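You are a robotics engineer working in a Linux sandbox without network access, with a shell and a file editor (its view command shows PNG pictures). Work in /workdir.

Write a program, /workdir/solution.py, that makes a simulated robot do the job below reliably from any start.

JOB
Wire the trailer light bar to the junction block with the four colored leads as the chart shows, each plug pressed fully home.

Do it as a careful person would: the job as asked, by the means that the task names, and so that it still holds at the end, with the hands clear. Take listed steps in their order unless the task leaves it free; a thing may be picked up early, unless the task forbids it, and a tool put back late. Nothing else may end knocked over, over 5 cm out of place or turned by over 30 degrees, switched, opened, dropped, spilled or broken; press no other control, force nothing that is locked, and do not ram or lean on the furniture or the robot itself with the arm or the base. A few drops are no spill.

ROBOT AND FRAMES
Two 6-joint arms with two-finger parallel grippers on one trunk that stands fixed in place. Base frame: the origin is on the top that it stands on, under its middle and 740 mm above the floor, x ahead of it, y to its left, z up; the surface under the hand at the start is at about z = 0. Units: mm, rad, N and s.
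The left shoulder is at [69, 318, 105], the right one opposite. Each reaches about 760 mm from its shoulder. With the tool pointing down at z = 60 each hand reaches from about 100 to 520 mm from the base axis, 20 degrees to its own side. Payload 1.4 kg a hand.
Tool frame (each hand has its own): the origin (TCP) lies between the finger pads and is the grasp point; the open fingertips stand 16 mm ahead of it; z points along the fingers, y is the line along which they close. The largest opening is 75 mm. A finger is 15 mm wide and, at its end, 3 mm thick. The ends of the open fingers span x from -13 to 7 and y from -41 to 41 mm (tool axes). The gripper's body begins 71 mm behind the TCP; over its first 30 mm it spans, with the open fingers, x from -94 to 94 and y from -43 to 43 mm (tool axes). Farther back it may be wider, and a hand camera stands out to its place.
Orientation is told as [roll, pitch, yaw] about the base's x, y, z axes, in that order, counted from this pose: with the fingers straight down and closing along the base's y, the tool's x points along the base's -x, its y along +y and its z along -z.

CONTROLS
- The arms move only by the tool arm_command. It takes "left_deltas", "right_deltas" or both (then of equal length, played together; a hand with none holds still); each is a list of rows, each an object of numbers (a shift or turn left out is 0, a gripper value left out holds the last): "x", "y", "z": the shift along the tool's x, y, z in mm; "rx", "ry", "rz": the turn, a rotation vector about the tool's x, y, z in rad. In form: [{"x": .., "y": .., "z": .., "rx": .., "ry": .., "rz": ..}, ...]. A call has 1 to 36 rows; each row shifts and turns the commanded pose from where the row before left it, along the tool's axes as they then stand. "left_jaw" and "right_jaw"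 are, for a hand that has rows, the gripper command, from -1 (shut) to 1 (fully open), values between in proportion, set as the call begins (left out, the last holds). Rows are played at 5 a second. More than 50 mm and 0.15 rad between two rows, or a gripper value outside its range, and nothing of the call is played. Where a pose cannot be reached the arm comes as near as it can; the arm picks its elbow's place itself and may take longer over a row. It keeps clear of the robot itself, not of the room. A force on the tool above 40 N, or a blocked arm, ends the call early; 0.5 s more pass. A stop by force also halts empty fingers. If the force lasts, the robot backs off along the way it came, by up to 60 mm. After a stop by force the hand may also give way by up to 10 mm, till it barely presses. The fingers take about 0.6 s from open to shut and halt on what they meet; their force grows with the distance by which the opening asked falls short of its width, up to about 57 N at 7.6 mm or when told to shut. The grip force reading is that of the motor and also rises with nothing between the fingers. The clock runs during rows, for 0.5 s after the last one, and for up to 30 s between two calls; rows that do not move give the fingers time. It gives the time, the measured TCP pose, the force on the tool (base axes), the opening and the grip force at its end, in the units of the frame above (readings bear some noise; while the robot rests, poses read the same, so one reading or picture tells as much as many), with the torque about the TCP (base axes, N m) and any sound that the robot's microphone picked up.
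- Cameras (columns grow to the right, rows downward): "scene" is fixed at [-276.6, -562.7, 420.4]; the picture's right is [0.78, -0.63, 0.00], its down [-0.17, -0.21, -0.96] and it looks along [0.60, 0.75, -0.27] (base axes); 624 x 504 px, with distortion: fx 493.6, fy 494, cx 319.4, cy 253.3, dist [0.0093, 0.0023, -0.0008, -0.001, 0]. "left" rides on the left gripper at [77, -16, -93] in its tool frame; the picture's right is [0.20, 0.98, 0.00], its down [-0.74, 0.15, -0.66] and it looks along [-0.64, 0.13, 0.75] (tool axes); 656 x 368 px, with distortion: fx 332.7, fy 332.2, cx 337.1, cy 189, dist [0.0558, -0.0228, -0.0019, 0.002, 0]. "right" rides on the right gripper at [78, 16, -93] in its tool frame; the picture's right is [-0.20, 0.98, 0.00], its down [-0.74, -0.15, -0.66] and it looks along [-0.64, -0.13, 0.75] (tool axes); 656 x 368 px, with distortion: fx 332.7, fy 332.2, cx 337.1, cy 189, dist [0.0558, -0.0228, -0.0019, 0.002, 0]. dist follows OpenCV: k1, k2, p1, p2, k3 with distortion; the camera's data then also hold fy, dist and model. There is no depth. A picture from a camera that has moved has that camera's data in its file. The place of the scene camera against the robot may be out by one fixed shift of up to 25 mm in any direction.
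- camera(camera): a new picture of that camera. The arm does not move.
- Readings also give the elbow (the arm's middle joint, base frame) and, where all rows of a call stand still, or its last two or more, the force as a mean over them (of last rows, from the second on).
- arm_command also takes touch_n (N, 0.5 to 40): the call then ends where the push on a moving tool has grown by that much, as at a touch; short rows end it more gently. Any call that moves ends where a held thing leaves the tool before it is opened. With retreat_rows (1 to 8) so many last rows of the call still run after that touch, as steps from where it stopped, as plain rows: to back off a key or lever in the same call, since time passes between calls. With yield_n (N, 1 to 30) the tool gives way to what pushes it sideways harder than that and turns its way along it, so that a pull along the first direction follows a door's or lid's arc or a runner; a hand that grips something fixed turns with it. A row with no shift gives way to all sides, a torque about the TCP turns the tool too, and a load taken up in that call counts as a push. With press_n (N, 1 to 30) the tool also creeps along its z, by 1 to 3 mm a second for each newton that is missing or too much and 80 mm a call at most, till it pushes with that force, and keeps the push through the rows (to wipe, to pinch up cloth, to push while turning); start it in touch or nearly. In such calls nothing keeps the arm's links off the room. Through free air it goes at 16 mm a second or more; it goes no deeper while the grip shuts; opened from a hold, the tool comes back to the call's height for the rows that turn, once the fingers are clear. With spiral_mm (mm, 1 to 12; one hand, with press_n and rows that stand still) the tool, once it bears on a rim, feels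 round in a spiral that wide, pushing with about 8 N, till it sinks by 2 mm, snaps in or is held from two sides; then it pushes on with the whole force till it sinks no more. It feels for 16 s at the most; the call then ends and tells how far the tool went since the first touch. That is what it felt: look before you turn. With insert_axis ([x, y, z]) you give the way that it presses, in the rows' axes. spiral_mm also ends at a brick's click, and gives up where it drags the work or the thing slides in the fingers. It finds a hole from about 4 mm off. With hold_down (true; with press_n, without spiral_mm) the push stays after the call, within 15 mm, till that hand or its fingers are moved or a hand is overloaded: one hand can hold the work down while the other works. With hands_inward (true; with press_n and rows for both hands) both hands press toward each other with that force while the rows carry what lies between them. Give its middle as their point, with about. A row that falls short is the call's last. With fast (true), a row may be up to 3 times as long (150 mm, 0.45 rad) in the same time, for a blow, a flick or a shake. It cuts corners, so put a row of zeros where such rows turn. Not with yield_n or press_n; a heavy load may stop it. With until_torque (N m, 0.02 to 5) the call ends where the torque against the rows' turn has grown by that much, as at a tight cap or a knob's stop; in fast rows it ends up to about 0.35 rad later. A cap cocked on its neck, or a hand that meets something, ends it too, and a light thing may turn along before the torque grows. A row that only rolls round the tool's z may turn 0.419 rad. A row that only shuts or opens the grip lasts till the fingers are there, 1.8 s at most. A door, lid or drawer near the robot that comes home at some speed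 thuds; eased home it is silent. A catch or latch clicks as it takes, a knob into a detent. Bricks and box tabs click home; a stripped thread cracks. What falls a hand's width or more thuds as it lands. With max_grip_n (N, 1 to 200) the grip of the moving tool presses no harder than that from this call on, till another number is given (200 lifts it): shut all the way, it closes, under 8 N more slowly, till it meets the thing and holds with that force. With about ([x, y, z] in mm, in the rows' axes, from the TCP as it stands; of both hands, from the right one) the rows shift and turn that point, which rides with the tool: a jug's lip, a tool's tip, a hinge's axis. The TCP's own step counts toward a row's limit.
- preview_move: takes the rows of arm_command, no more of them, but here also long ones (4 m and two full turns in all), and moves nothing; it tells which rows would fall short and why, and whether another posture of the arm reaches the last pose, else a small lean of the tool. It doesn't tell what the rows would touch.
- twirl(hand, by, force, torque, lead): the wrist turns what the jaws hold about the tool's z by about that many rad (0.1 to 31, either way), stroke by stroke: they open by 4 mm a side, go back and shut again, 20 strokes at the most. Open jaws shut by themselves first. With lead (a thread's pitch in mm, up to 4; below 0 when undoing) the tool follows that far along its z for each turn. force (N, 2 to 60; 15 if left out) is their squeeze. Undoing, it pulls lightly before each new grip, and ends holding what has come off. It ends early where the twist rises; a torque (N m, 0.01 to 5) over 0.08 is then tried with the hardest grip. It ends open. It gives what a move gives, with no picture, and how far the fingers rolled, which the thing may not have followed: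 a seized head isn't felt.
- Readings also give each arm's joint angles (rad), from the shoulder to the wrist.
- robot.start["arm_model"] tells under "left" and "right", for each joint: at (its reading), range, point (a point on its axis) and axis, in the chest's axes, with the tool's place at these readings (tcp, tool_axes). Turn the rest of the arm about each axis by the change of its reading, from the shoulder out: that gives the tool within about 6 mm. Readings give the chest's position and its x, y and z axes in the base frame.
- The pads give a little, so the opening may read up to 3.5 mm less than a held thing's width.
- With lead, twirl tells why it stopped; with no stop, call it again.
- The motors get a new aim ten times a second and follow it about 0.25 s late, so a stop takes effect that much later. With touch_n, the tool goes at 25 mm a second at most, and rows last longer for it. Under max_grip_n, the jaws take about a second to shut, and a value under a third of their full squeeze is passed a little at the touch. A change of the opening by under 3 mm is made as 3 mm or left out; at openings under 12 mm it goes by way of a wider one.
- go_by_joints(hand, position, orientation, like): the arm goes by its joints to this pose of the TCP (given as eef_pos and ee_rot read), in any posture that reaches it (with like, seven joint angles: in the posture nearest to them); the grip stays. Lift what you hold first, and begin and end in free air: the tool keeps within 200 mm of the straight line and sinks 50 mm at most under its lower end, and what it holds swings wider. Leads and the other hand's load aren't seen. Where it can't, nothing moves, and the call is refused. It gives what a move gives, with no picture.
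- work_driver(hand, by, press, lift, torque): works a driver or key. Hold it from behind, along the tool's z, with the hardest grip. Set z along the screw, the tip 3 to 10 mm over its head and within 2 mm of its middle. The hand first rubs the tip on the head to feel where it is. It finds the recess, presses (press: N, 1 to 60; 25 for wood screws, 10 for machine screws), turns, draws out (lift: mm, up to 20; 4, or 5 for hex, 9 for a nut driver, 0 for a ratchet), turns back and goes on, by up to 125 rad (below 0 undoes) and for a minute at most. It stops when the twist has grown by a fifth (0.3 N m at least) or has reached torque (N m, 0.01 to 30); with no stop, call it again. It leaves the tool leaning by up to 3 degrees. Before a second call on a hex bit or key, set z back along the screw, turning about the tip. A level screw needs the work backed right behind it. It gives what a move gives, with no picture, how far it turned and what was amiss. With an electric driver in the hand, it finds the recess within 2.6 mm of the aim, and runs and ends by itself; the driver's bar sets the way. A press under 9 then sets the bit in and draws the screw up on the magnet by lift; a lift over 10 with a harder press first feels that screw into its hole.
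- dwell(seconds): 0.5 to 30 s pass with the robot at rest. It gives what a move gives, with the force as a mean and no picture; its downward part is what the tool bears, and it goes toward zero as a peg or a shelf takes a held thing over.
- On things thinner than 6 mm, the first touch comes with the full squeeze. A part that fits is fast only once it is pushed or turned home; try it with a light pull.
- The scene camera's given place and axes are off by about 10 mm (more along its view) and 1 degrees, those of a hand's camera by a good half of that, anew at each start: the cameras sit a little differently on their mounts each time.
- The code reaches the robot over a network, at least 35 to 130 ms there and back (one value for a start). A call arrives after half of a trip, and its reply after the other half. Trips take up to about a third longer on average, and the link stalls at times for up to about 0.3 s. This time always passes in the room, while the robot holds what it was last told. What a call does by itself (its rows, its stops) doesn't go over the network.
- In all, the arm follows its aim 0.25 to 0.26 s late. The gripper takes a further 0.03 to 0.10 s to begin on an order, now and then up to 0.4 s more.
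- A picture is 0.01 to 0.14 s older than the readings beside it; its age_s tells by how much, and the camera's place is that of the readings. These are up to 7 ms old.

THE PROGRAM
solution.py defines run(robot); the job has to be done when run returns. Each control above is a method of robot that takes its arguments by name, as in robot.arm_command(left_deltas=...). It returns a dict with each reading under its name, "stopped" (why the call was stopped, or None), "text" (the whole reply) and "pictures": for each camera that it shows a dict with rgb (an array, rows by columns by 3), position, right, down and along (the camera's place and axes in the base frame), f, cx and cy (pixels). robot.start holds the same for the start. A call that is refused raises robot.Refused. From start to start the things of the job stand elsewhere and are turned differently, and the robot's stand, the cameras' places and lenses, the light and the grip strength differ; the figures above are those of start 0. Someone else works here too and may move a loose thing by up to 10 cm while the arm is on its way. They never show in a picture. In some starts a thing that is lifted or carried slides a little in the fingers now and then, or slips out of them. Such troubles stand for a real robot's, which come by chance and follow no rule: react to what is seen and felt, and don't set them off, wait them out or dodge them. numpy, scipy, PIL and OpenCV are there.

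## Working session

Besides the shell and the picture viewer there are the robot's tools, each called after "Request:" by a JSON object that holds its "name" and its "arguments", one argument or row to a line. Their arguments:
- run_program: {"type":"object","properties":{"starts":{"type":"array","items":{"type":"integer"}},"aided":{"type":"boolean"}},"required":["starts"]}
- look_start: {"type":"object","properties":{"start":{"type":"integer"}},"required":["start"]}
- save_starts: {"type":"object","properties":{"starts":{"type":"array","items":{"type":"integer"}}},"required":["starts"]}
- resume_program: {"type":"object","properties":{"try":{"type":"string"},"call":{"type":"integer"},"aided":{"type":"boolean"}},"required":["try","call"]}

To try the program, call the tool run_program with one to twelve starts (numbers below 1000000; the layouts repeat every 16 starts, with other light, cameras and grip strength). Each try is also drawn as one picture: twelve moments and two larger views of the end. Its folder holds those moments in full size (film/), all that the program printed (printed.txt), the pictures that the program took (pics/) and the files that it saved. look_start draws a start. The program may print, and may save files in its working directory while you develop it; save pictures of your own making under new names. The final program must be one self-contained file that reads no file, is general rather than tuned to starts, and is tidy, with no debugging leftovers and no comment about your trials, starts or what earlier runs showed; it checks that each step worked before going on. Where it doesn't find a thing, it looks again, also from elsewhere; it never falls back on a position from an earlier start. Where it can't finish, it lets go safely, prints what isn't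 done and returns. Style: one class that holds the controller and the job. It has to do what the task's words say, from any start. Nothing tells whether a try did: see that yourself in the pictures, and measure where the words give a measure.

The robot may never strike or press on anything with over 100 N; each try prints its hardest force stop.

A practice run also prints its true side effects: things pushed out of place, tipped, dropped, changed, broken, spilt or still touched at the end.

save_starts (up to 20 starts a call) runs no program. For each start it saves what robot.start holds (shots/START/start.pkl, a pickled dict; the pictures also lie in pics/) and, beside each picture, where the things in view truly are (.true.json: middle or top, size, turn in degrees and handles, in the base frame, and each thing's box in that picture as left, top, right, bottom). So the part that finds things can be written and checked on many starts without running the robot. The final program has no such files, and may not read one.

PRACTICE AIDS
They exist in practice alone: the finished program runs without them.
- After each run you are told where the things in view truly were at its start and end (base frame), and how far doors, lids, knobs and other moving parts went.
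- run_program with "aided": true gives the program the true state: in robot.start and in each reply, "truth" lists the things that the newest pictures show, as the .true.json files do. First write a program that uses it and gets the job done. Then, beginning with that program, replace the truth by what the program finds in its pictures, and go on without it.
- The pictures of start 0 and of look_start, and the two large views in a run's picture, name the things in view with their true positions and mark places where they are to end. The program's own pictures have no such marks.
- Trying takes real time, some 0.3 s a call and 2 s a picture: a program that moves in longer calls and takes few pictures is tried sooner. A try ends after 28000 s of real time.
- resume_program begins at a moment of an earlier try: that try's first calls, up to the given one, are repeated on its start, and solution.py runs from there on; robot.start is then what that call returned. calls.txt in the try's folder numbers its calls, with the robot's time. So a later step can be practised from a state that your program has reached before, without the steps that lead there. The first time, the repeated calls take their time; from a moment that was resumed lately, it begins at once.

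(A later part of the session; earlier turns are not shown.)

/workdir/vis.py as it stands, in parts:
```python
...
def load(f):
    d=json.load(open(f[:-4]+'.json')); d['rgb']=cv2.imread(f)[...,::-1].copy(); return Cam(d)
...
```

```bash
cd /workdir && ls && cat lib.py && cat vis.py && cat exp.py
```

```text
__pycache__
ba0.py
ba1.py
exp.py
last.sh
lib.py
mont.py
pics
runs
shots
solution.py
start0
tmp
vis.py
import numpy as np, os, sys, pickle, time, cv2
from scipy.spatial.transform import Rotation as Ro
np.set_printoptions(precision=3, suppress=True, linewidth=200)
DOWN = np.diag([-1., 1, -1]); UP=np.array([0,0,1.])
def rot(v): return Ro.from_rotvec(v).as_matrix()
def logr(R): return Ro.from_matrix(R).as_rotvec()
def unit(v): v=np.asarray(v,float); return v/np.linalg.norm(v)
Z = lambda a: rot([0, 0, np.radians(a)]); Y = lambda a: rot([0, np.radians(a), 0]); X = lambda a: rot([np.radians(a),0, 0])
LO=np.array([-2.583,-1.536,0.035,-1.536,0.035,-2.059]); HI=np.array([3.019,2.059,3.054,1.536,3.107,2.059])
WT=np.array([-44.0,0,-166.3]); L1,L2,L3,DEL=264.0,252.3,74.0,0.2403
def ik(p,R,side=1):
    B=np.array([60,300*side,105.]); W=p+R@WT-B
    az=np.arctan2(W[1],W[0]); e=np.array([np.cos(az),np.sin(az),0]); n=np.array([-e[1],e[0],0])
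    z=R[:,2]; pit=np.arctan2(z@e,z[2])%(2*np.pi)
    l4=np.sin(pit)*e+np.cos(pit)*UP; a5=np.cross(n,l4)
    q5=np.pi/2+side*np.arcsin(np.clip(z@n,-1,1))*S5
    q6=S6*side*np.arctan2(R[:,0]@np.cross(z,a5),R[:,0]@a5)
    J=W-L3*l4-20*e; r,h=J@e,J[2]; d=np.hypot(r,h)
    c=(d*d-L1*L1-L2*L2)/(2*L1*L2)
    if abs(c)>1: return None
    b=np.arccos(c); q2=np.arctan2(r,h)-np.arctan2(L2*np.sin(b),L1+L2*c); q3=b+DEL
    return np.array([-side*az,q2,q3,pit-q2-q3,q5,q6])
S5=1;S6=-1
def margin(p,R,side=1):
    q=ik(np.array(p,float),R,side)
    return -9 if q is None else min((q-LO).min(),(HI-q).min())
class C:
    def __init__(s, robot):
        s.r = robot; s.last = robot.start; s.cmd = {h: s.pose(h) for h in ('left', 'right')}; s.log = []
    def pose(s, h='left'):
        return np.array(s.last[h + '_eef_pos'], float), Ro.from_euler('xyz', s.last[h + '_ee_rot']).as_matrix() @ DOWN
    def move(s, p, R=None, h='left', jaw=None, step=30, wait=0, **kw):
        p0, R0 = s.cmd[h]; p = np.array(p, float)
        if R is None: R=R0
        w = logr(R0.T @ R)
        n = int(max(1, np.ceil(np.linalg.norm(p - p0) / step), np.ceil(np.linalg.norm(w) / 0.12)))
        rows = []
        for i in range(n):
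            d = (R0 @ rot(w * i / n)).T @ (p - p0) / n
            rows.append(dict(zip(('x', 'y', 'z', 'rx', 'ry', 'rz'), map(float, [*d, *(w / n)]))))
        kw[h + '_deltas'] = rows+[{'x':0}]*wait
        if jaw is not None: kw[h + '_jaw'] = jaw
        s.last = s.r.arm_command(**kw); s.cmd[h] = (p, R)
        pm, Rm = s.pose(h)
        extra=[l for l in s.last['text'].split('\n') if not l.startswith(('left_','right_','chest','t:','left joints allow','right joints allow','truth'))]
        print('move', h[0], p.round(1), 'err', (pm - p).round(1), np.degrees(logr(Rm @ R.T)).round(1), s.last['stopped'], 'F',s.last[h + '_ft_force'], 'o',s.last[h+'_opening'],s.last[h+'_gripper_force'],extra)
        if s.last['stopped'] or 'out of reach' in s.last['text']: s.cmd[h]=(pm,Rm)
    def snap(s, c='left'):
        d = s.r.camera(camera=c); d['state']={k:v for k,v in s.last.items() if k!='pictures'}; s.log.append(d); print('snap',len(s.log)-1,c); return d
    def save(s): pickle.dump(s.log, open('log.pkl', 'wb'))
CAMP=np.array([77.3,-15.8,-94.0]); _r=unit([0.203,0.979,0]); _a=unit([-0.643,0.134,0.754]); CAMR=np.array([_r,np.cross(_a,_r),_a]).T
def frame(az,tilt):
    """camera side of the tool toward azimuth az; fingers lean toward it by tilt"""
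    return Z(az+180)@Y(tilt)@DOWN
def aim(target,dist,R,pix=(337,130)):
    d=R@CAMR@unit([(pix[0]-337)/332.7,(pix[1]-189)/332.7,1]); return np.array(target)-d*dist-R@CAMP
def fk(q):
    az=-q[0]; e=np.array([np.cos(az),np.sin(az),0]); n=np.array([-e[1],e[0],0])
    d=lambda a: np.sin(a)*e+np.cos(a)*UP
    pit=q[1]+q[2]+q[3]; l4=d(pit); a5=np.cross(n,l4)
    W=np.array([60,300,105.])+20*e+L1*d(q[1])+L2*d(q[1]+q[2]-DEL)+L3*l4
    z=l4*np.sin(q[4])-n*np.cos(q[4]); x=a5*np.cos(q[5])-np.cross(z,a5)*np.sin(q[5])
    R=np.array([x,np.cross(z,x),z]).T
    return W-R@WT,R
def joints(d): return np.delete(np.array(d['left_joint angles'],float),2)
from lib import *
import json
class Cam:
    def __init__(s,d):
        s.p=np.array(d['position'],float); R=np.array([d['right'],d['down'],d['along']],float).T
        u,_,v=np.linalg.svd(R); s.R=u@v
        s.K=np.array([[d['f'],0,d['cx']],[0,d.get('fy',d['f']),d['cy']],[0,0,1.]]); s.D=np.array(d['dist'],float); s.rgb=d.get('rgb')
    def proj(s,P,p=None,R=None):
        p=s.p if p is None else p; R=s.R if R is None else R
        Q=(np.asarray(P,float)-p)@R; x=Q[...,0]/Q[...,2]; y=Q[...,1]/Q[...,2]; r=x*x+y*y; k1,k2,p1,p2,k3=s.D
        g=1+r*(k1+r*(k2+r*k3))
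        return np.stack([s.K[0,0]*(x*g+2*p1*x*y+p2*(r+2*x*x))+s.K[0,2],s.K[1,1]*(y*g+p1*(r+2*y*y)+2*p2*x*y)+s.K[1,2]],-1)
    def norm(s,uv):
        n=cv2.undistortPoints(np.asarray(uv,float).reshape(-1,1,2),s.K,s.D).reshape(-1,2); return np.c_[n,np.ones(len(n))]
    def ground(s,uv,z):
        d=s.norm(uv)@s.R.T; return s.p+d*((z-s.p[2])/d[:,2:])
def load(f):
    d=json.load(open(f[:-4]+'.json')); d['rgb']=cv2.imread(f)[...,::-1].copy(); return Cam(d)
def rings0(rgb):
    f=cv2.GaussianBlur(rgb.astype(np.float32),(0,0),0.7)
    y=(np.minimum(f[...,0],f[...,1]*1.15)-f[...,2])
    out=[]
    for th in (25,35,50,70):
        m=(y>th).astype(np.uint8)
        cs,hi=cv2.findContours(m,cv2.RETR_CCOMP,cv2.CHAIN_APPROX_NONE)
        for c,h in zip(cs,hi[0] if hi is not None else []):
            if h[3]>=0 or h[2]<0 or not 20<len(c)<400: continue
            e=cv2.fitEllipse(c); A=cv2.contourArea(c)
            if abs(A/(np.pi*e[1][0]*e[1][1]/4)-1)>0.03: continue
            if all(np.hypot(*(np.array(e[0])-o[0]))>5 for o in out): out.append(e)
    return out
from vis import *
BAND=np.array([5,10,9,8,8,6])*1e-3; KP=np.array([80,80,80,10,10,10.])
def jac(q,pt=np.zeros(3)):
    p,R=fk(q); return np.array([((lambda a:a[0]+a[1]@pt)(fk(q+1e-5*e))-p-R@pt)/1e-5 for e in np.eye(6)]).T
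class E:
    def __init__(s,robot,off):
        s.r=robot; s.last=robot.start; s.off=np.array(off); s.qc=s.qr(); s.f=open('log.txt','w'); s.log=[]; s.side=np.zeros(6)
    def say(s,*a): print(*a,file=s.f,flush=True)
    def qr(s): return ik(np.array(s.last['left_eef_pos']),Ro.from_euler('xyz',s.last['left_ee_rot']).as_matrix()@DOWN)
    def pose(s): return fk(s.qr()+s.off)
    def send(s,qs,jaw=None,wait=0,tag='',**kw):
        rows=[]; p0,R0=fk(s.qc)
        for q in qs:
            p,R=fk(q); rows.append(dict(zip(('x','y','z','rx','ry','rz'),map(float,[*(R0.T@(p-p0)),*logr(R0.T@R)])))); p0,R0=p,R
        if jaw is not None: kw['left_jaw']=jaw/37.5-1
        s.last=s.r.arm_command(left_deltas=rows+[{'x':0}]*wait,**kw); s.qc=qs[-1]
        extra=[l[:150] for l in s.last['text'].split('\n') if not l.startswith(('left_','right_','chest','t:','left joints allow','right joints allow','truth'))]
        if s.last['stopped'] or 'out of reach' in s.last['text']: s.qc=s.qr()
        p,R=s.pose()
        s.say(tag,'t',s.last['t'],'p',p.round(1),'lag',(1000*(s.qc-s.qr())).round(0),'F',s.last['left_ft_force'],'o',s.last['left_opening'],s.last['left_gripper_force'],extra or '')
    def go(s,p,R,step=25,rstep=0.11,about=np.zeros(3),**kw):
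        p=np.array(p,float); p0,R0=fk(s.qc+s.off); w=logr(R0.T@R); a0=p0+R0@about
        n=int(max(1,np.ceil(np.linalg.norm(p-a0)/step),np.ceil(np.linalg.norm(w)/rstep))); qs=[]
        for t in np.arange(1,n+1)/n:
            Rt=R0@rot(w*t); qs.append(ik(a0+(p-a0)*t-Rt@about,Rt)-s.off)
        s.side=np.zeros(6); s.send(qs,**kw)
    def fine(s,p,R,tol=0.7,about=np.zeros(3),n=4):
        p=np.array(p,float); qt=ik(p-R@about,R)-s.off
        for it in range(n+1):
            pm,Rm=s.pose(); err=pm+Rm@about-p
            if np.linalg.norm(err)<tol or it==n: break
            e=qt-s.qr(); sg=np.sign(e)*(abs(e)>0.0012)
            q=np.where(sg==0,qt,np.where(sg==s.side,s.qc+e,qt+0.85*BAND*sg)); s.side=sg; s.send([q],tag='  fine')
        s.say('fine err',err.round(1),it)
    def snap(s,c='left',name=None):
        d=s.r.camera(camera=c); d['state']={k:v for k,v in s.last.items() if k!='pictures'}; s.log.append(d)
        p,R=s.pose()
        for t in d.get('truth',[]):
            if 'plug' in t['name'] and np.linalg.norm(np.array(t['centre'])-p)<35: s.say('   SNAP',len(s.log)-1,t['name'],t['centre'],'tilt',t['tilt'],'in tool',(R.T@(t['centre']-p)).round(1),'tool tilt',np.degrees(np.arccos(-R[2,2])).round(1))
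        return d
    def save(s): pickle.dump(s.log,open('log.pkl','wb'))
def pick5(e,back=5,force=12,tilt=30):
    G=np.array([1.,0,8])
    R=frame(-88,tilt); c=np.array([283,424+back,7.])
    e.go([290,380,110],frame(-140,10),jaw=30)
    e.go(c+[0,0,35],R,about=G); e.fine(c+[0,0,25],R,about=G,tol=1.5)
    e.go(c+[0,0,-2],R,about=G,step=8,tag='down')
    e.send([e.qc],wait=5,jaw=0,max_grip_n=force,tag='grip')
    e.go(c+[0,10,50],R,about=G,tag='lift'); e.snap()
    return G
def truth(e,d,name='yellow'):
    p,R=e.pose(); L=[t for t in d['truth'] if 'plug' in t['name'] and name in t['name']]
    return min(L,key=lambda t:np.linalg.norm(np.array(t['centre'])-p))
def pivot5(e,G):
    R=frame(-90,-15)
    e.go([245,405,70],R,about=G); e.fine([245,398,48],R,about=G,tol=1.5)
    e.send([e.qc],wait=3,jaw=0,max_grip_n=2,tag='loosen')
    e.go([245,356,48],R,about=G,step=4,tag='push'); e.snap()
    e.go([245,356,48],frame(-90,-5),about=G,step=4,rstep=0.03,tag='push'); e.snap()
    e.send([e.qc],wait=3,jaw=0,max_grip_n=200,tag='tight')
    e.go([245,395,60],R,about=G); e.go([245,395,90],R,about=G)
```

```bash
cd /workdir && cat ba1.py && cat mont.py && cat last.sh && cat solution.py && ls runs
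```

```text
from vis import *
from scipy.optimize import least_squares
from scipy.ndimage import map_coordinates
def refine_ring(rgb,e):
    f=rgb.astype(np.float32); y=f[...,0]+f[...,1]-f[...,2]*1.2
    for it in range(2):
        (cx,cy),(a,b),an=e; t=np.linspace(0,2*np.pi,48,endpoint=False); c,s=np.cos(np.radians(an)),np.sin(np.radians(an))
        M=np.array([[c,-s],[s,c]]); P=np.c_[a/2*np.cos(t),b/2*np.sin(t)]@M.T+[cx,cy]; N=np.c_[np.cos(t)/a,np.sin(t)/b]@M.T; N/=np.linalg.norm(N,axis=1)[:,None]
        k=np.arange(-2.5,2.51,0.25); S=P[:,None]+N[:,None]*k[:,None]; v=map_coordinates(y,[S[...,1],S[...,0]],order=1)
        g=np.maximum(-(v[:,2:]-v[:,:-2]),0)**2; o=(g*k[1:-1]).sum(1)/(g.sum(1)+1e-9)
        Q=P+N*o[:,None]; e=cv2.fitEllipse(Q.astype(np.float32))
    return e,Q,o.std()
def pts(x):
    P=[]
    for k in (0,1):
        cx,cy,z,a,sp=x[k*5:k*5+5]
        P+=[[cx+np.sin(a)*sp*(i-1.5),cy-np.cos(a)*sp*(i-1.5),z] for i in range(4)]
    return np.array(P)
for st,x0 in ((5,[259,270,40,0,46,419,270,36,0,100]),(11,None),(14,None)):
    L=pickle.load(open(f'runs/006_start{st}/log.pkl','rb')); V=[]
    for d in L:
        c=Cam(d['pictures']['left']); s=d['state']; p=np.array(s['left_eef_pos']);R=Ro.from_euler('xyz',s['left_ee_rot']).as_matrix()@DOWN
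        es=[refine_ring(c.rgb,e) for e in rings0(c.rgb) if e[1][0]>11]; es=[e for e in es if e[2]<0.25]
        V.append((c,p,R,es))
    G=np.array([c.ground(e[0][0],38)[0] for c,p,R,es in V for e in es])
    if x0 is None:
        best=[]
        for sp,xr in ((46,(200,330)),(100,(350,480))):
            b=max(((np.exp(-np.min(np.linalg.norm(G[:,None,:2]-pts([cx,cy,0,a,sp]*2)[:4,:2],axis=2),axis=1)**2/200).sum(),cx,cy,a) for cx in range(*xr,4) for cy in range(150,400,4) for a in np.arange(-.2,.21,.04)))
            best+=[b[1],b[2],38,b[3],sp]
        x0=best
    P0=pts(x0); obs=[]
    for i,(c,p,R,es) in enumerate(V):
        for e,Q,_ in es:
            d=np.linalg.norm(P0-c.ground(e[0],38)[0],axis=1)
            if d.min()<22: obs.append((i,d.argmin(),c.norm(Q[::4])))
    Q0=[ik(v[1],v[2]) for v in V]
    def res(x,pr=0):
        P=pts(x); m=x[10:16]; r=[m[:3]/5,m[3:]/0.01,x[16:22]/0.03,[(x[2]-40)/3,(x[4]-46)/.5]]; po=[]
        for i,(c,p,R,es) in enumerate(V):
            dq=x[23+6*i:29+6*i]; pp,RR=fk(Q0[i]+x[16:22]+dq); r.append(dq/0.01)
            po.append((pp+RR@(R.T@(c.p-p)+m[:3]),RR@R.T@c.R@rot(m[3:])))
            if pr and len(es)>3: print(i,len(es),(1000*dq).round(0),Q0[i].round(2))
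        for i,k,n in obs:
            d=n@po[i][1].T; g=po[i][0]+d*((P[k,2]-po[i][0][2])/d[:,2:]); r.append((np.linalg.norm(g-P[k],axis=1)-x[22])/0.3)
        if pr: print('rms',np.concatenate(r[-len(obs):]).std()*.3)
        return np.concatenate(r)
    s=least_squares(res,np.r_[x0,np.zeros(12),9.5,np.zeros(6*len(V))],loss='linear',x_scale='jac',max_nfev=15); res(s.x,st==5)
    print(st,len(obs),'geom',s.x[:10],'\n mount',s.x[10:16],'\n joints',s.x[16:22],'r',s.x[22],'\n per view std',s.x[23:].reshape(-1,6).std(0)*1000)
import sys,cv2,numpy as np,os
def mont(ims,out,cols=2,s=1.0,g=1.0,labels=None):
    L=[]
    for k,im in enumerate(ims):
        lab=labels[k] if labels else None
        if isinstance(im,str):
            lab=lab or os.path.basename(im)[:-4]; im=cv2.imread(im)
        if g!=1: im=(255*(im/255.)**g).astype(np.uint8)
        if s!=1: im=cv2.resize(im,None,fx=s,fy=s,interpolation=cv2.INTER_CUBIC if s>1 else cv2.INTER_AREA)
        im=im.copy()
        if lab: cv2.putText(im,lab,(3,14),0,0.45,(0,0,0),3); cv2.putText(im,lab,(3,14),0,0.45,(255,255,0),1)
        L.append(im)
    H=max(i.shape[0] for i in L);W=max(i.shape[1] for i in L)
    L=[cv2.copyMakeBorder(i,0,H-i.shape[0],0,W-i.shape[1],0) for i in L]
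    while len(L)%cols: L.append(np.zeros_like(L[0]))
    cv2.imwrite(out,np.vstack([np.hstack(L[i:i+cols]) for i in range(0,len(L),cols)]))
if __name__=='__main__':
    a=sys.argv[1:]
    mont(a[3:],'tmp/m.png',int(a[0]),float(a[1]),float(a[2]))
R=$(ls -d /workdir/runs/* | tail -1); echo $R; grep -v '^  fine' $R/log.txt | cut -c1-${1:-220}
import sys; sys.path.insert(0,'/workdir')
from exp import *
import re
def run(robot):
    e=E(robot,np.zeros(6)); rng=np.random.default_rng(0); out=[]
    e.go([350,300,100],DOWN,jaw=30)
    while len(out)<330:
        az=rng.uniform(-95,95); roll=rng.uniform(-100,100); tilt=rng.uniform(-35,35); z=rng.choice([18,18,60,90,130,160]); lean=rng.normal(0,5)
        R=frame(az+180+roll,tilt)@X(lean); u=np.array([np.cos(np.radians(az)),np.sin(np.radians(az)),0])
        P=[np.array([60,300,z])+u*r for r in np.arange(290,25,-10)]
        ok=[margin(p,R)>0.02 for p in P]
        n=len(P) if all(ok) else ok.index(False)
        if n<10: continue
        P=P[:n]; q0=e.qc; q1=ik(P[0],R); poses=[fk(q0+(q1-q0)*t) for t in np.linspace(0,1,9)[1:-1]]+[(p,R) for p in P]
        rows=[]; p0,R0=fk(e.qc)
        for p,Rr in poses:
            rows.append(dict(zip(('x','y','z','rx','ry','rz'),map(float,[*(R0.T@(p-p0)),*logr(R0.T@Rr)])))); p0,R0=p,Rr
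        t=robot.preview_move(left_deltas=rows)['text']; out.append((poses,t)); e.say(len(poses),t[:200])
    pickle.dump(out,open('data.pkl','wb'))
002_start1
003_start5
004_start5
005_start5
006_start11
006_start14
006_start5
007_start5
008_start5
009_start5
010_start5
011_start5
```

View /workdir/start0/pics/000_scene.png

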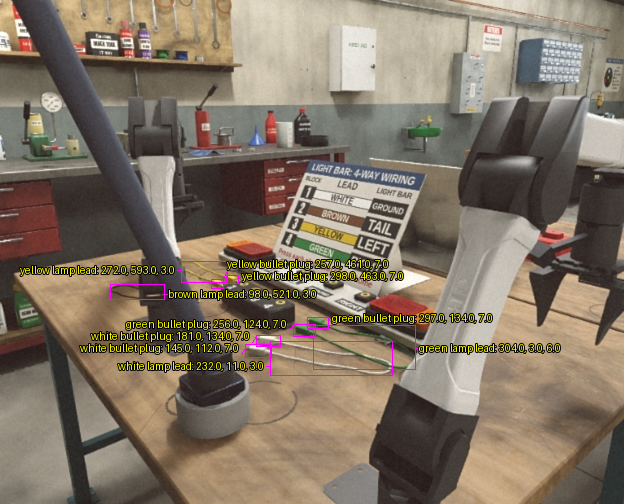

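```bash
cd /workdir && ls runs/010_start5 runs/010_start5/pics runs/009_start5/pics runs/004_start5/pics runs/006_start5/pics | head -150; python -c "
import pickle,collections,re
D=pickle.load(open('runs/011_start5/data.pkl','rb'))
c=collections.Counter(re.sub(r'[-\d.]+','N',t)[:200] for p,t in D)
for k,v in c.most_common(20): print(v,k)
print(D[0][1]); print(D[1][1])
"
```

```text
runs/004_start5/pics:
000_left.json
000_left.png
000_right.json
000_right.png
000_scene.json
000_scene.png
002_left.json
002_left.png
004_left.json
004_left.png
007_left.json
007_left.png
009_left.json
009_left.png
013_left.json
013_left.png
015_left.json
015_left.png
018_left.json
018_left.png
021_left.json
021_left.png
025_right.json
025_right.png
028_right.json
028_right.png

runs/006_start5/pics:
000_left.json
000_left.png
000_right.json
000_right.png
000_scene.json
000_scene.png
004_left.json
004_left.png
016_left.json
016_left.png
028_left.json
028_left.png
040_left.json
040_left.png
052_left.json
052_left.png
064_left.json
064_left.png
076_left.json
076_left.png
078_left.json
078_left.png
081_left.json
081_left.png
083_left.json
083_left.png
086_left.json
086_left.png
088_left.json
088_left.png
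090_left.json
090_left.png
093_left.json
093_left.png
095_left.json
095_left.png
098_left.json
098_left.png
100_left.json
100_left.png
103_left.json
103_left.png
105_left.json
105_left.png
107_left.json
107_left.png
110_left.json
110_left.png
112_left.json
112_left.png
115_left.json
115_left.png
117_left.json
117_left.png
120_left.json
120_left.png
122_left.json
122_left.png

runs/009_start5/pics:
000_left.json
000_left.png
000_right.json
000_right.png
000_scene.json
000_scene.png
010_left.json
010_left.png
017_left.json
017_left.png
019_left.json
019_left.png
024_left.json
024_left.png
029_left.json
029_left.png
031_left.json
031_left.png
036_left.json
036_left.png
042_left.json
042_left.png
044_left.json
044_left.png
046_left.json
046_left.png
049_left.json
049_left.png
051_left.json
051_left.png
053_left.json
053_left.png
055_left.json
055_left.png
057_left.json
057_left.png
060_left.json
060_left.png
062_left.json
062_left.png
064_left.json
064_left.png
066_left.json
066_left.png

runs/010_start5:
calls.txt
film
film.png
log.pkl
log.txt
pics
printed.txt
solution.py

runs/010_start5/pics:
067_left.json
067_left.png
071_left.json
071_left.png
073_left.json
87 every row is in reach
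29 left hand would fall short: row N, N, N, N, N, N, N, N (row N: the arm would meet the robot's body; short by N mm and N rad; no clear posture reaches the last pose from here)
29 left hand would fall short: row N, N, N, N, N, N, N, N, N, N (row N: the arm would meet the robot's body; short by N mm and N rad; no clear posture reaches the last pose from here)
23 left hand would fall short: row N, N, N, N, N, N, N (row N: the arm would meet the robot's body; short by N mm and N rad; no clear posture reaches the last pose from here)
22 left hand would fall short: row N, N, N, N, N, N, N, N, N, N, N (row N: the arm would meet the robot's body; short by N mm and N rad; no clear posture reaches the last pose from here)
19 left hand would fall short: row N, N, N, N, N (row N: the arm would meet the robot's body; short by N mm and N rad; no clear posture reaches the last pose from here)
16 left hand would fall short: row N, N, N, N, N, N, N, N, N (row N: the arm would meet the robot's body; short by N mm and N rad; no clear posture reaches the last pose from here)
16 left hand would fall short: row N, N, N, N (row N: the arm would meet the robot's body; short by N mm and N rad; no clear posture reaches the last pose from here)
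14 left hand would fall short: row N, N, N, N, N, N (row N: the arm would meet the robot's body; short by N mm and N rad; no clear posture reaches the last pose from here)
11 left hand would fall short: row N, N, N (row N: the arm would meet the robot's body; short by N mm and N rad; no clear posture reaches the last pose from here)
7 left hand would fall short: row N, N, N, N, N, N, N, N, N, N, N, N, N (row N: the arm would meet the robot's body; short by N mm and N rad; no clear posture reaches the last pose from here)
7 left hand would fall short: row N, N, N, N, N, N, N, N, N, N, N, N, N, N, N (row N: the arm would meet the robot's body; short by N mm and N rad; no clear posture reaches the last pose from here)
7 left hand would fall short: row N, N, N, N, N, N, N, N, N, N, N, N, N, N, N, N, N, N, N, N, N, N, N, N, N, N, N (row N: the arm would meet the robot's body; short by N mm and N rad; no clear posture r
6 left hand would fall short: row N, N, N, N, N, N, N, N, N, N, N, N, N, N (row N: the arm would meet the robot's body; short by N mm and N rad; no clear posture reaches the last pose from here)
6 left hand would fall short: row N, N, N, N, N, N, N, N, N, N, N, N (row N: the arm would meet the robot's body; short by N mm and N rad; no clear posture reaches the last pose from here)
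5 left hand would fall short: row N (row N: the arm would meet the robot's body; short by N mm and N rad; no clear posture reaches the last pose from here; it does with the tool turned by [N, N, N] rad 
5 left hand would fall short: row N, N (row N: the arm would meet the robot's body; short by N mm and N rad; no clear posture reaches the last pose from here)
3 left hand would fall short: row N, N, N, N, N, N, N, N, N, N, N, N, N, N, N, N (row N: the arm would meet the robot's body; short by N mm and N rad; no clear posture reaches the last pose from here)
3 left hand would fall short: row N (row N: the arm would meet the robot's body; short by N mm and N rad; no clear posture reaches the last pose from here)
3 left hand would fall short: row N, N, N, N, N, N, N, N, N, N, N, N, N, N, N, N, N, N, N, N, N, N, N, N (row N: the arm would meet the robot's body; short by N mm and N rad; no clear posture reaches th
left hand would fall short: row 19, 20, 21, 22, 23, 24, 25, 26, 27, 28, 29, 30, 31 (row 19: the arm would meet the robot's body; short by 6.0 mm and 0.0 rad; no clear posture reaches the last pose from here)
left hand would fall short: row 26, 27, 28, 29, 30, 31, 32, 33, 34 (row 26: the arm would meet the robot's body; short by 11.0 mm and 0.0 rad; no clear posture reaches the last pose from here)
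```

```bash
cd /workdir && python mont.py 3 1 1 runs/004_start5/pics/0{02,04,07,09,13,15,18,21}_left.png runs/006_start5/pics/0{78,90,100,110}_left.png && cp tmp/m.png tmp/a.png; ls runs/010_start5/pics runs/010_start5/film; python mont.py 3 1 1 runs/009_start5/pics/0{10,17,24,36,46,66}_left.png runs/010_start5/pics/*_left.png
```

```text
runs/010_start5/film:
00_0s.png
01_5s.png
02_12s.png
03_18s.png
04_24s.png
05_29s.png
06_39s.png
07_45s.png
08_51s.png
09_53s.png
10_55s.png
11_55s.png

runs/010_start5/pics:
067_left.json
067_left.png
071_left.json
071_left.png
073_left.json
073_left.png
074_scene.json
074_scene.png
076_left.json
076_left.png
077_scene.json
077_scene.png[ WARN:0@0.081] global loadsave.cpp:275 findDecoder imread_('runs/006_start5/pics/0100_left.png'): can't open/read file: check file path/integrity
Traceback (most recent call last):
  File "/workdir/mont.py", line 19, in <module>
    mont(a[3:],'tmp/m.png',int(a[0]),float(a[1]),float(a[2]))
    ~~~~^^^^^^^^^^^^^^^^^^^^^^^^^^^^^^^^^^^^^^^^^^^^^^^^^^^^^
  File "/workdir/mont.py", line 10, in mont
    im=im.copy()
       ^^^^^^^
AttributeError: 'NoneType' object has no attribute 'copy'
```

View /workdir/tmp/a.png

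```text
The path /workdir/tmp/a.png does not exist. Please provide a valid path.
```

View /workdir/tmp/m.png

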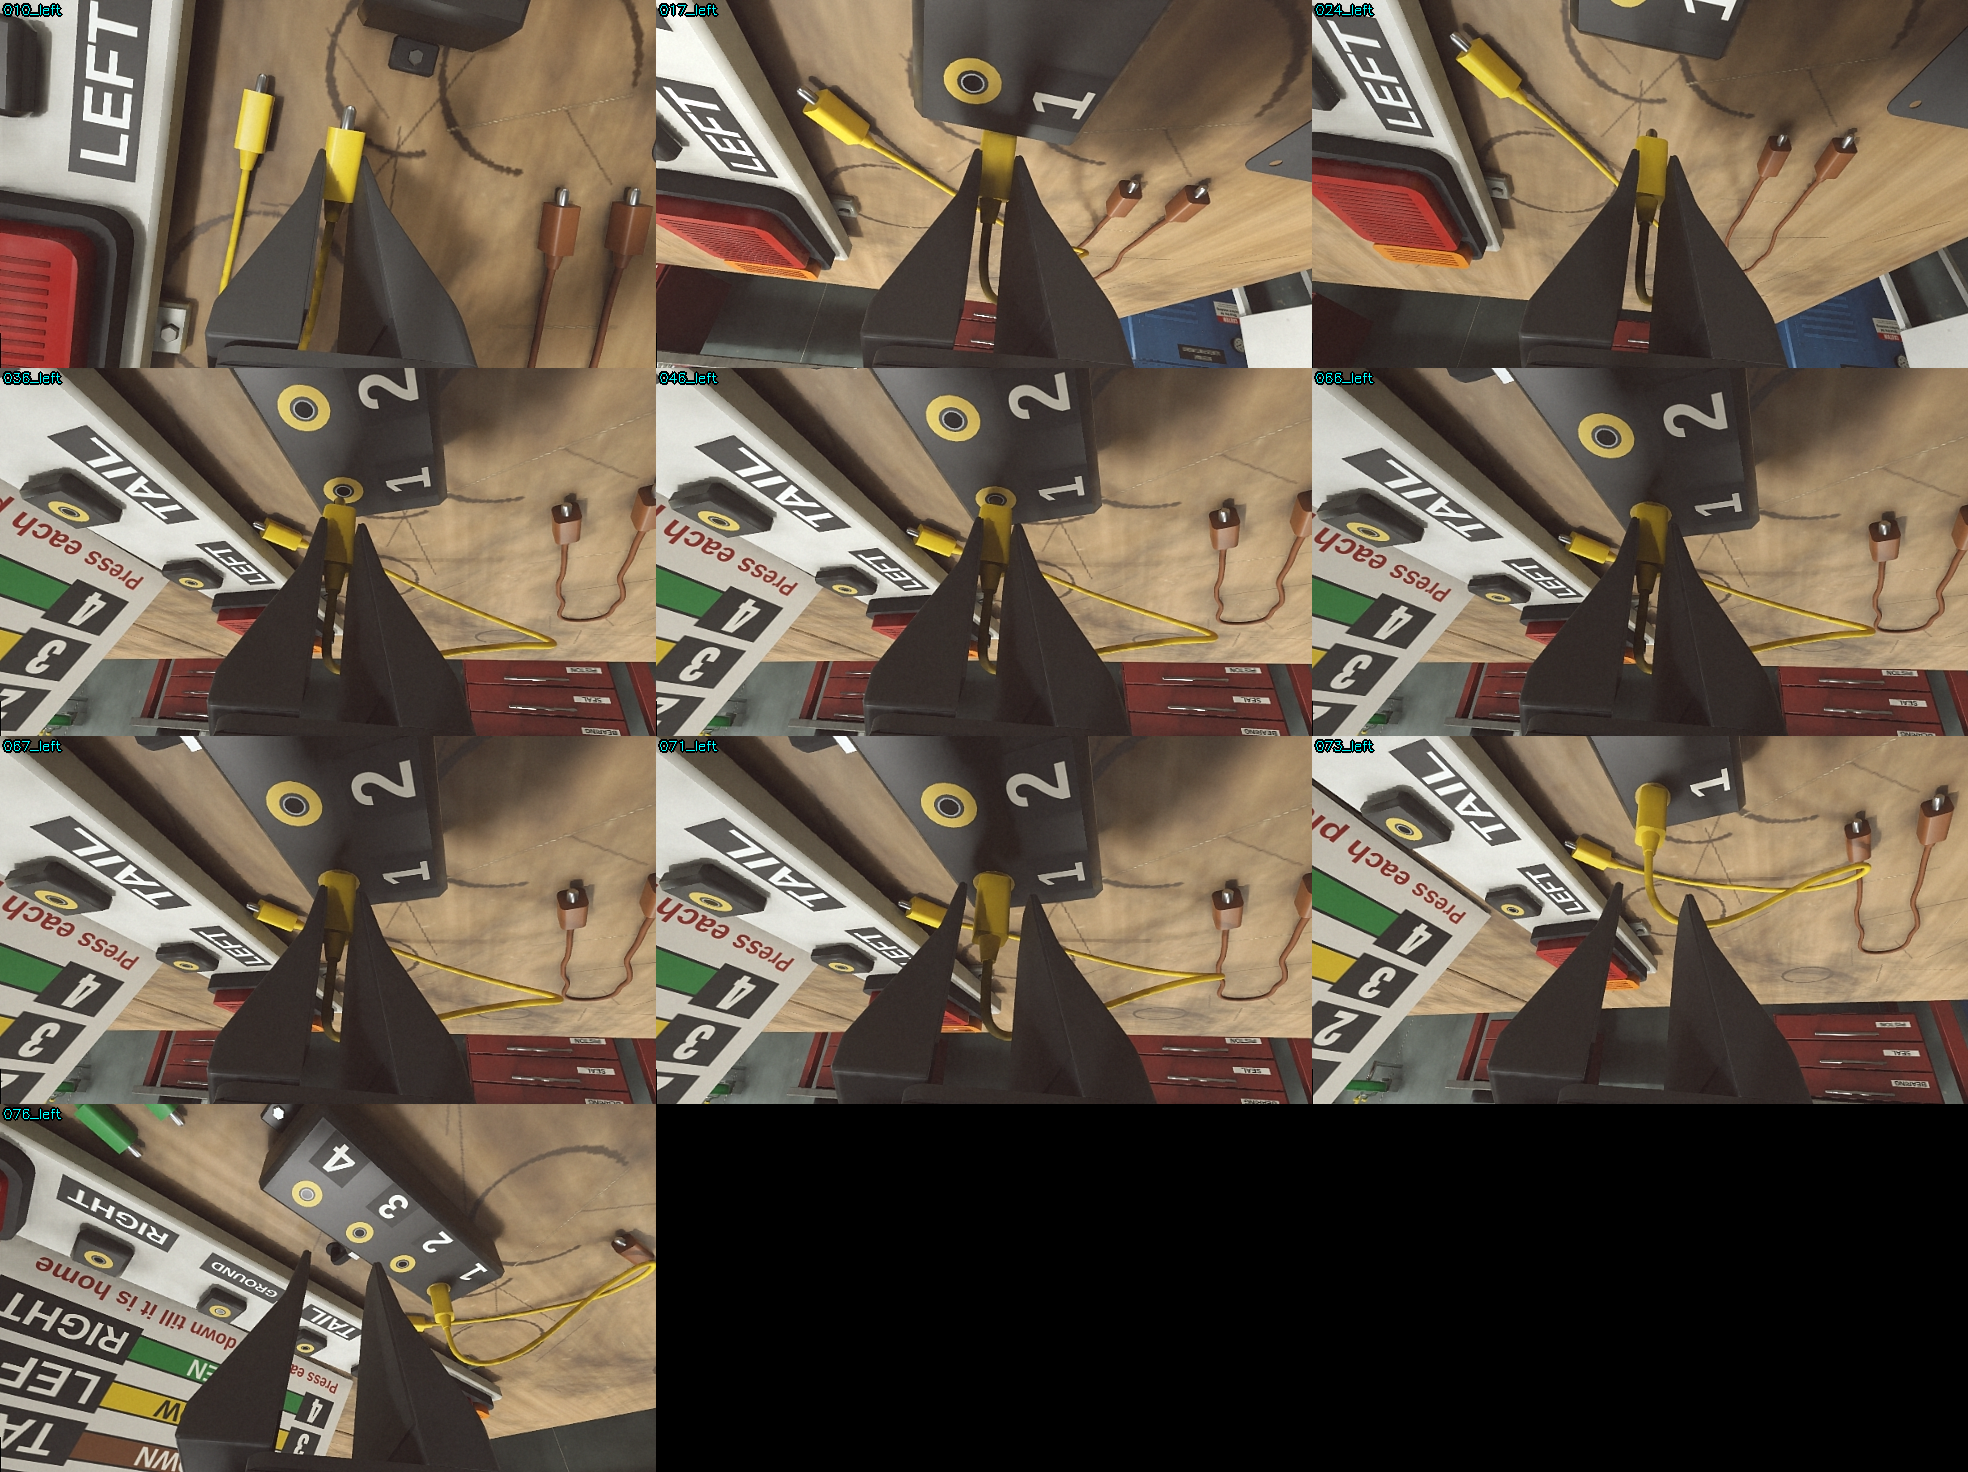

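```bash
cd /workdir && python mont.py 3 1 1 runs/004_start5/pics/0{02,04,07,09,13,15,18,21}_left.png runs/006_start5/pics/{078,090,100,110}_left.png; cat runs/004_start5/solution.py | head -60; cat runs/010_start5/solution.py
```

```text
import sys; sys.path.insert(0,'/workdir')
from lib import *
def run(robot):
    c = C(robot)
    def go(t,d,az,tilt,**k):
        R=frame(az,tilt); p=aim(t,d,R); print('margin',margin(p,R))
        c.move(p,R,wait=2,**k); c.snap()
    go([250,250,20],260,180,0,jaw=-1)
    go([250,250,20],170,180,0)
    go([250,250,20],170,120,25)
    go([250,250,20],260,75,30)
    c.move([250,300,130],DOWN)
    go([250,430,0],300,-50,30)
    go([276,423,7],170,-100,30)
    go([276,423,7],150,180,0)
    c.move([250,300,130],DOWN)
    go([220,110,0],300,45,30)
    c.move([230,0,130],DOWN,jaw=-0.6)
    R=Z(90)@Y(-35)@DOWN
    c.move([230,-170,130], R, 'right',jaw=1); c.snap('right')
    c.move([230,0,130],Z(-90)@DOWN); c.snap('right')
    c.save()
import sys; sys.path.insert(0,'/workdir')
from exp import *
def run(robot):
    e=E(robot,[0,0,-0.005,-0.022,-0.001,-0.078])
    D=pickle.load(open('/workdir/tmp/qc.pkl','rb')); e.qc=e.qr()+D
    q=e.qr(); e.send([e.qc+(q-e.qc)*t for t in (.25,.5,.75,1)],wait=1); e.send([e.qc],wait=3,jaw=26); e.snap()
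    p,R=e.pose(); e.go(p+[0,0,60],R); e.snap();e.snap('scene')
    e.go([230,200,140],frame(-150,-10)); e.snap();e.snap('scene')
    e.save()
```

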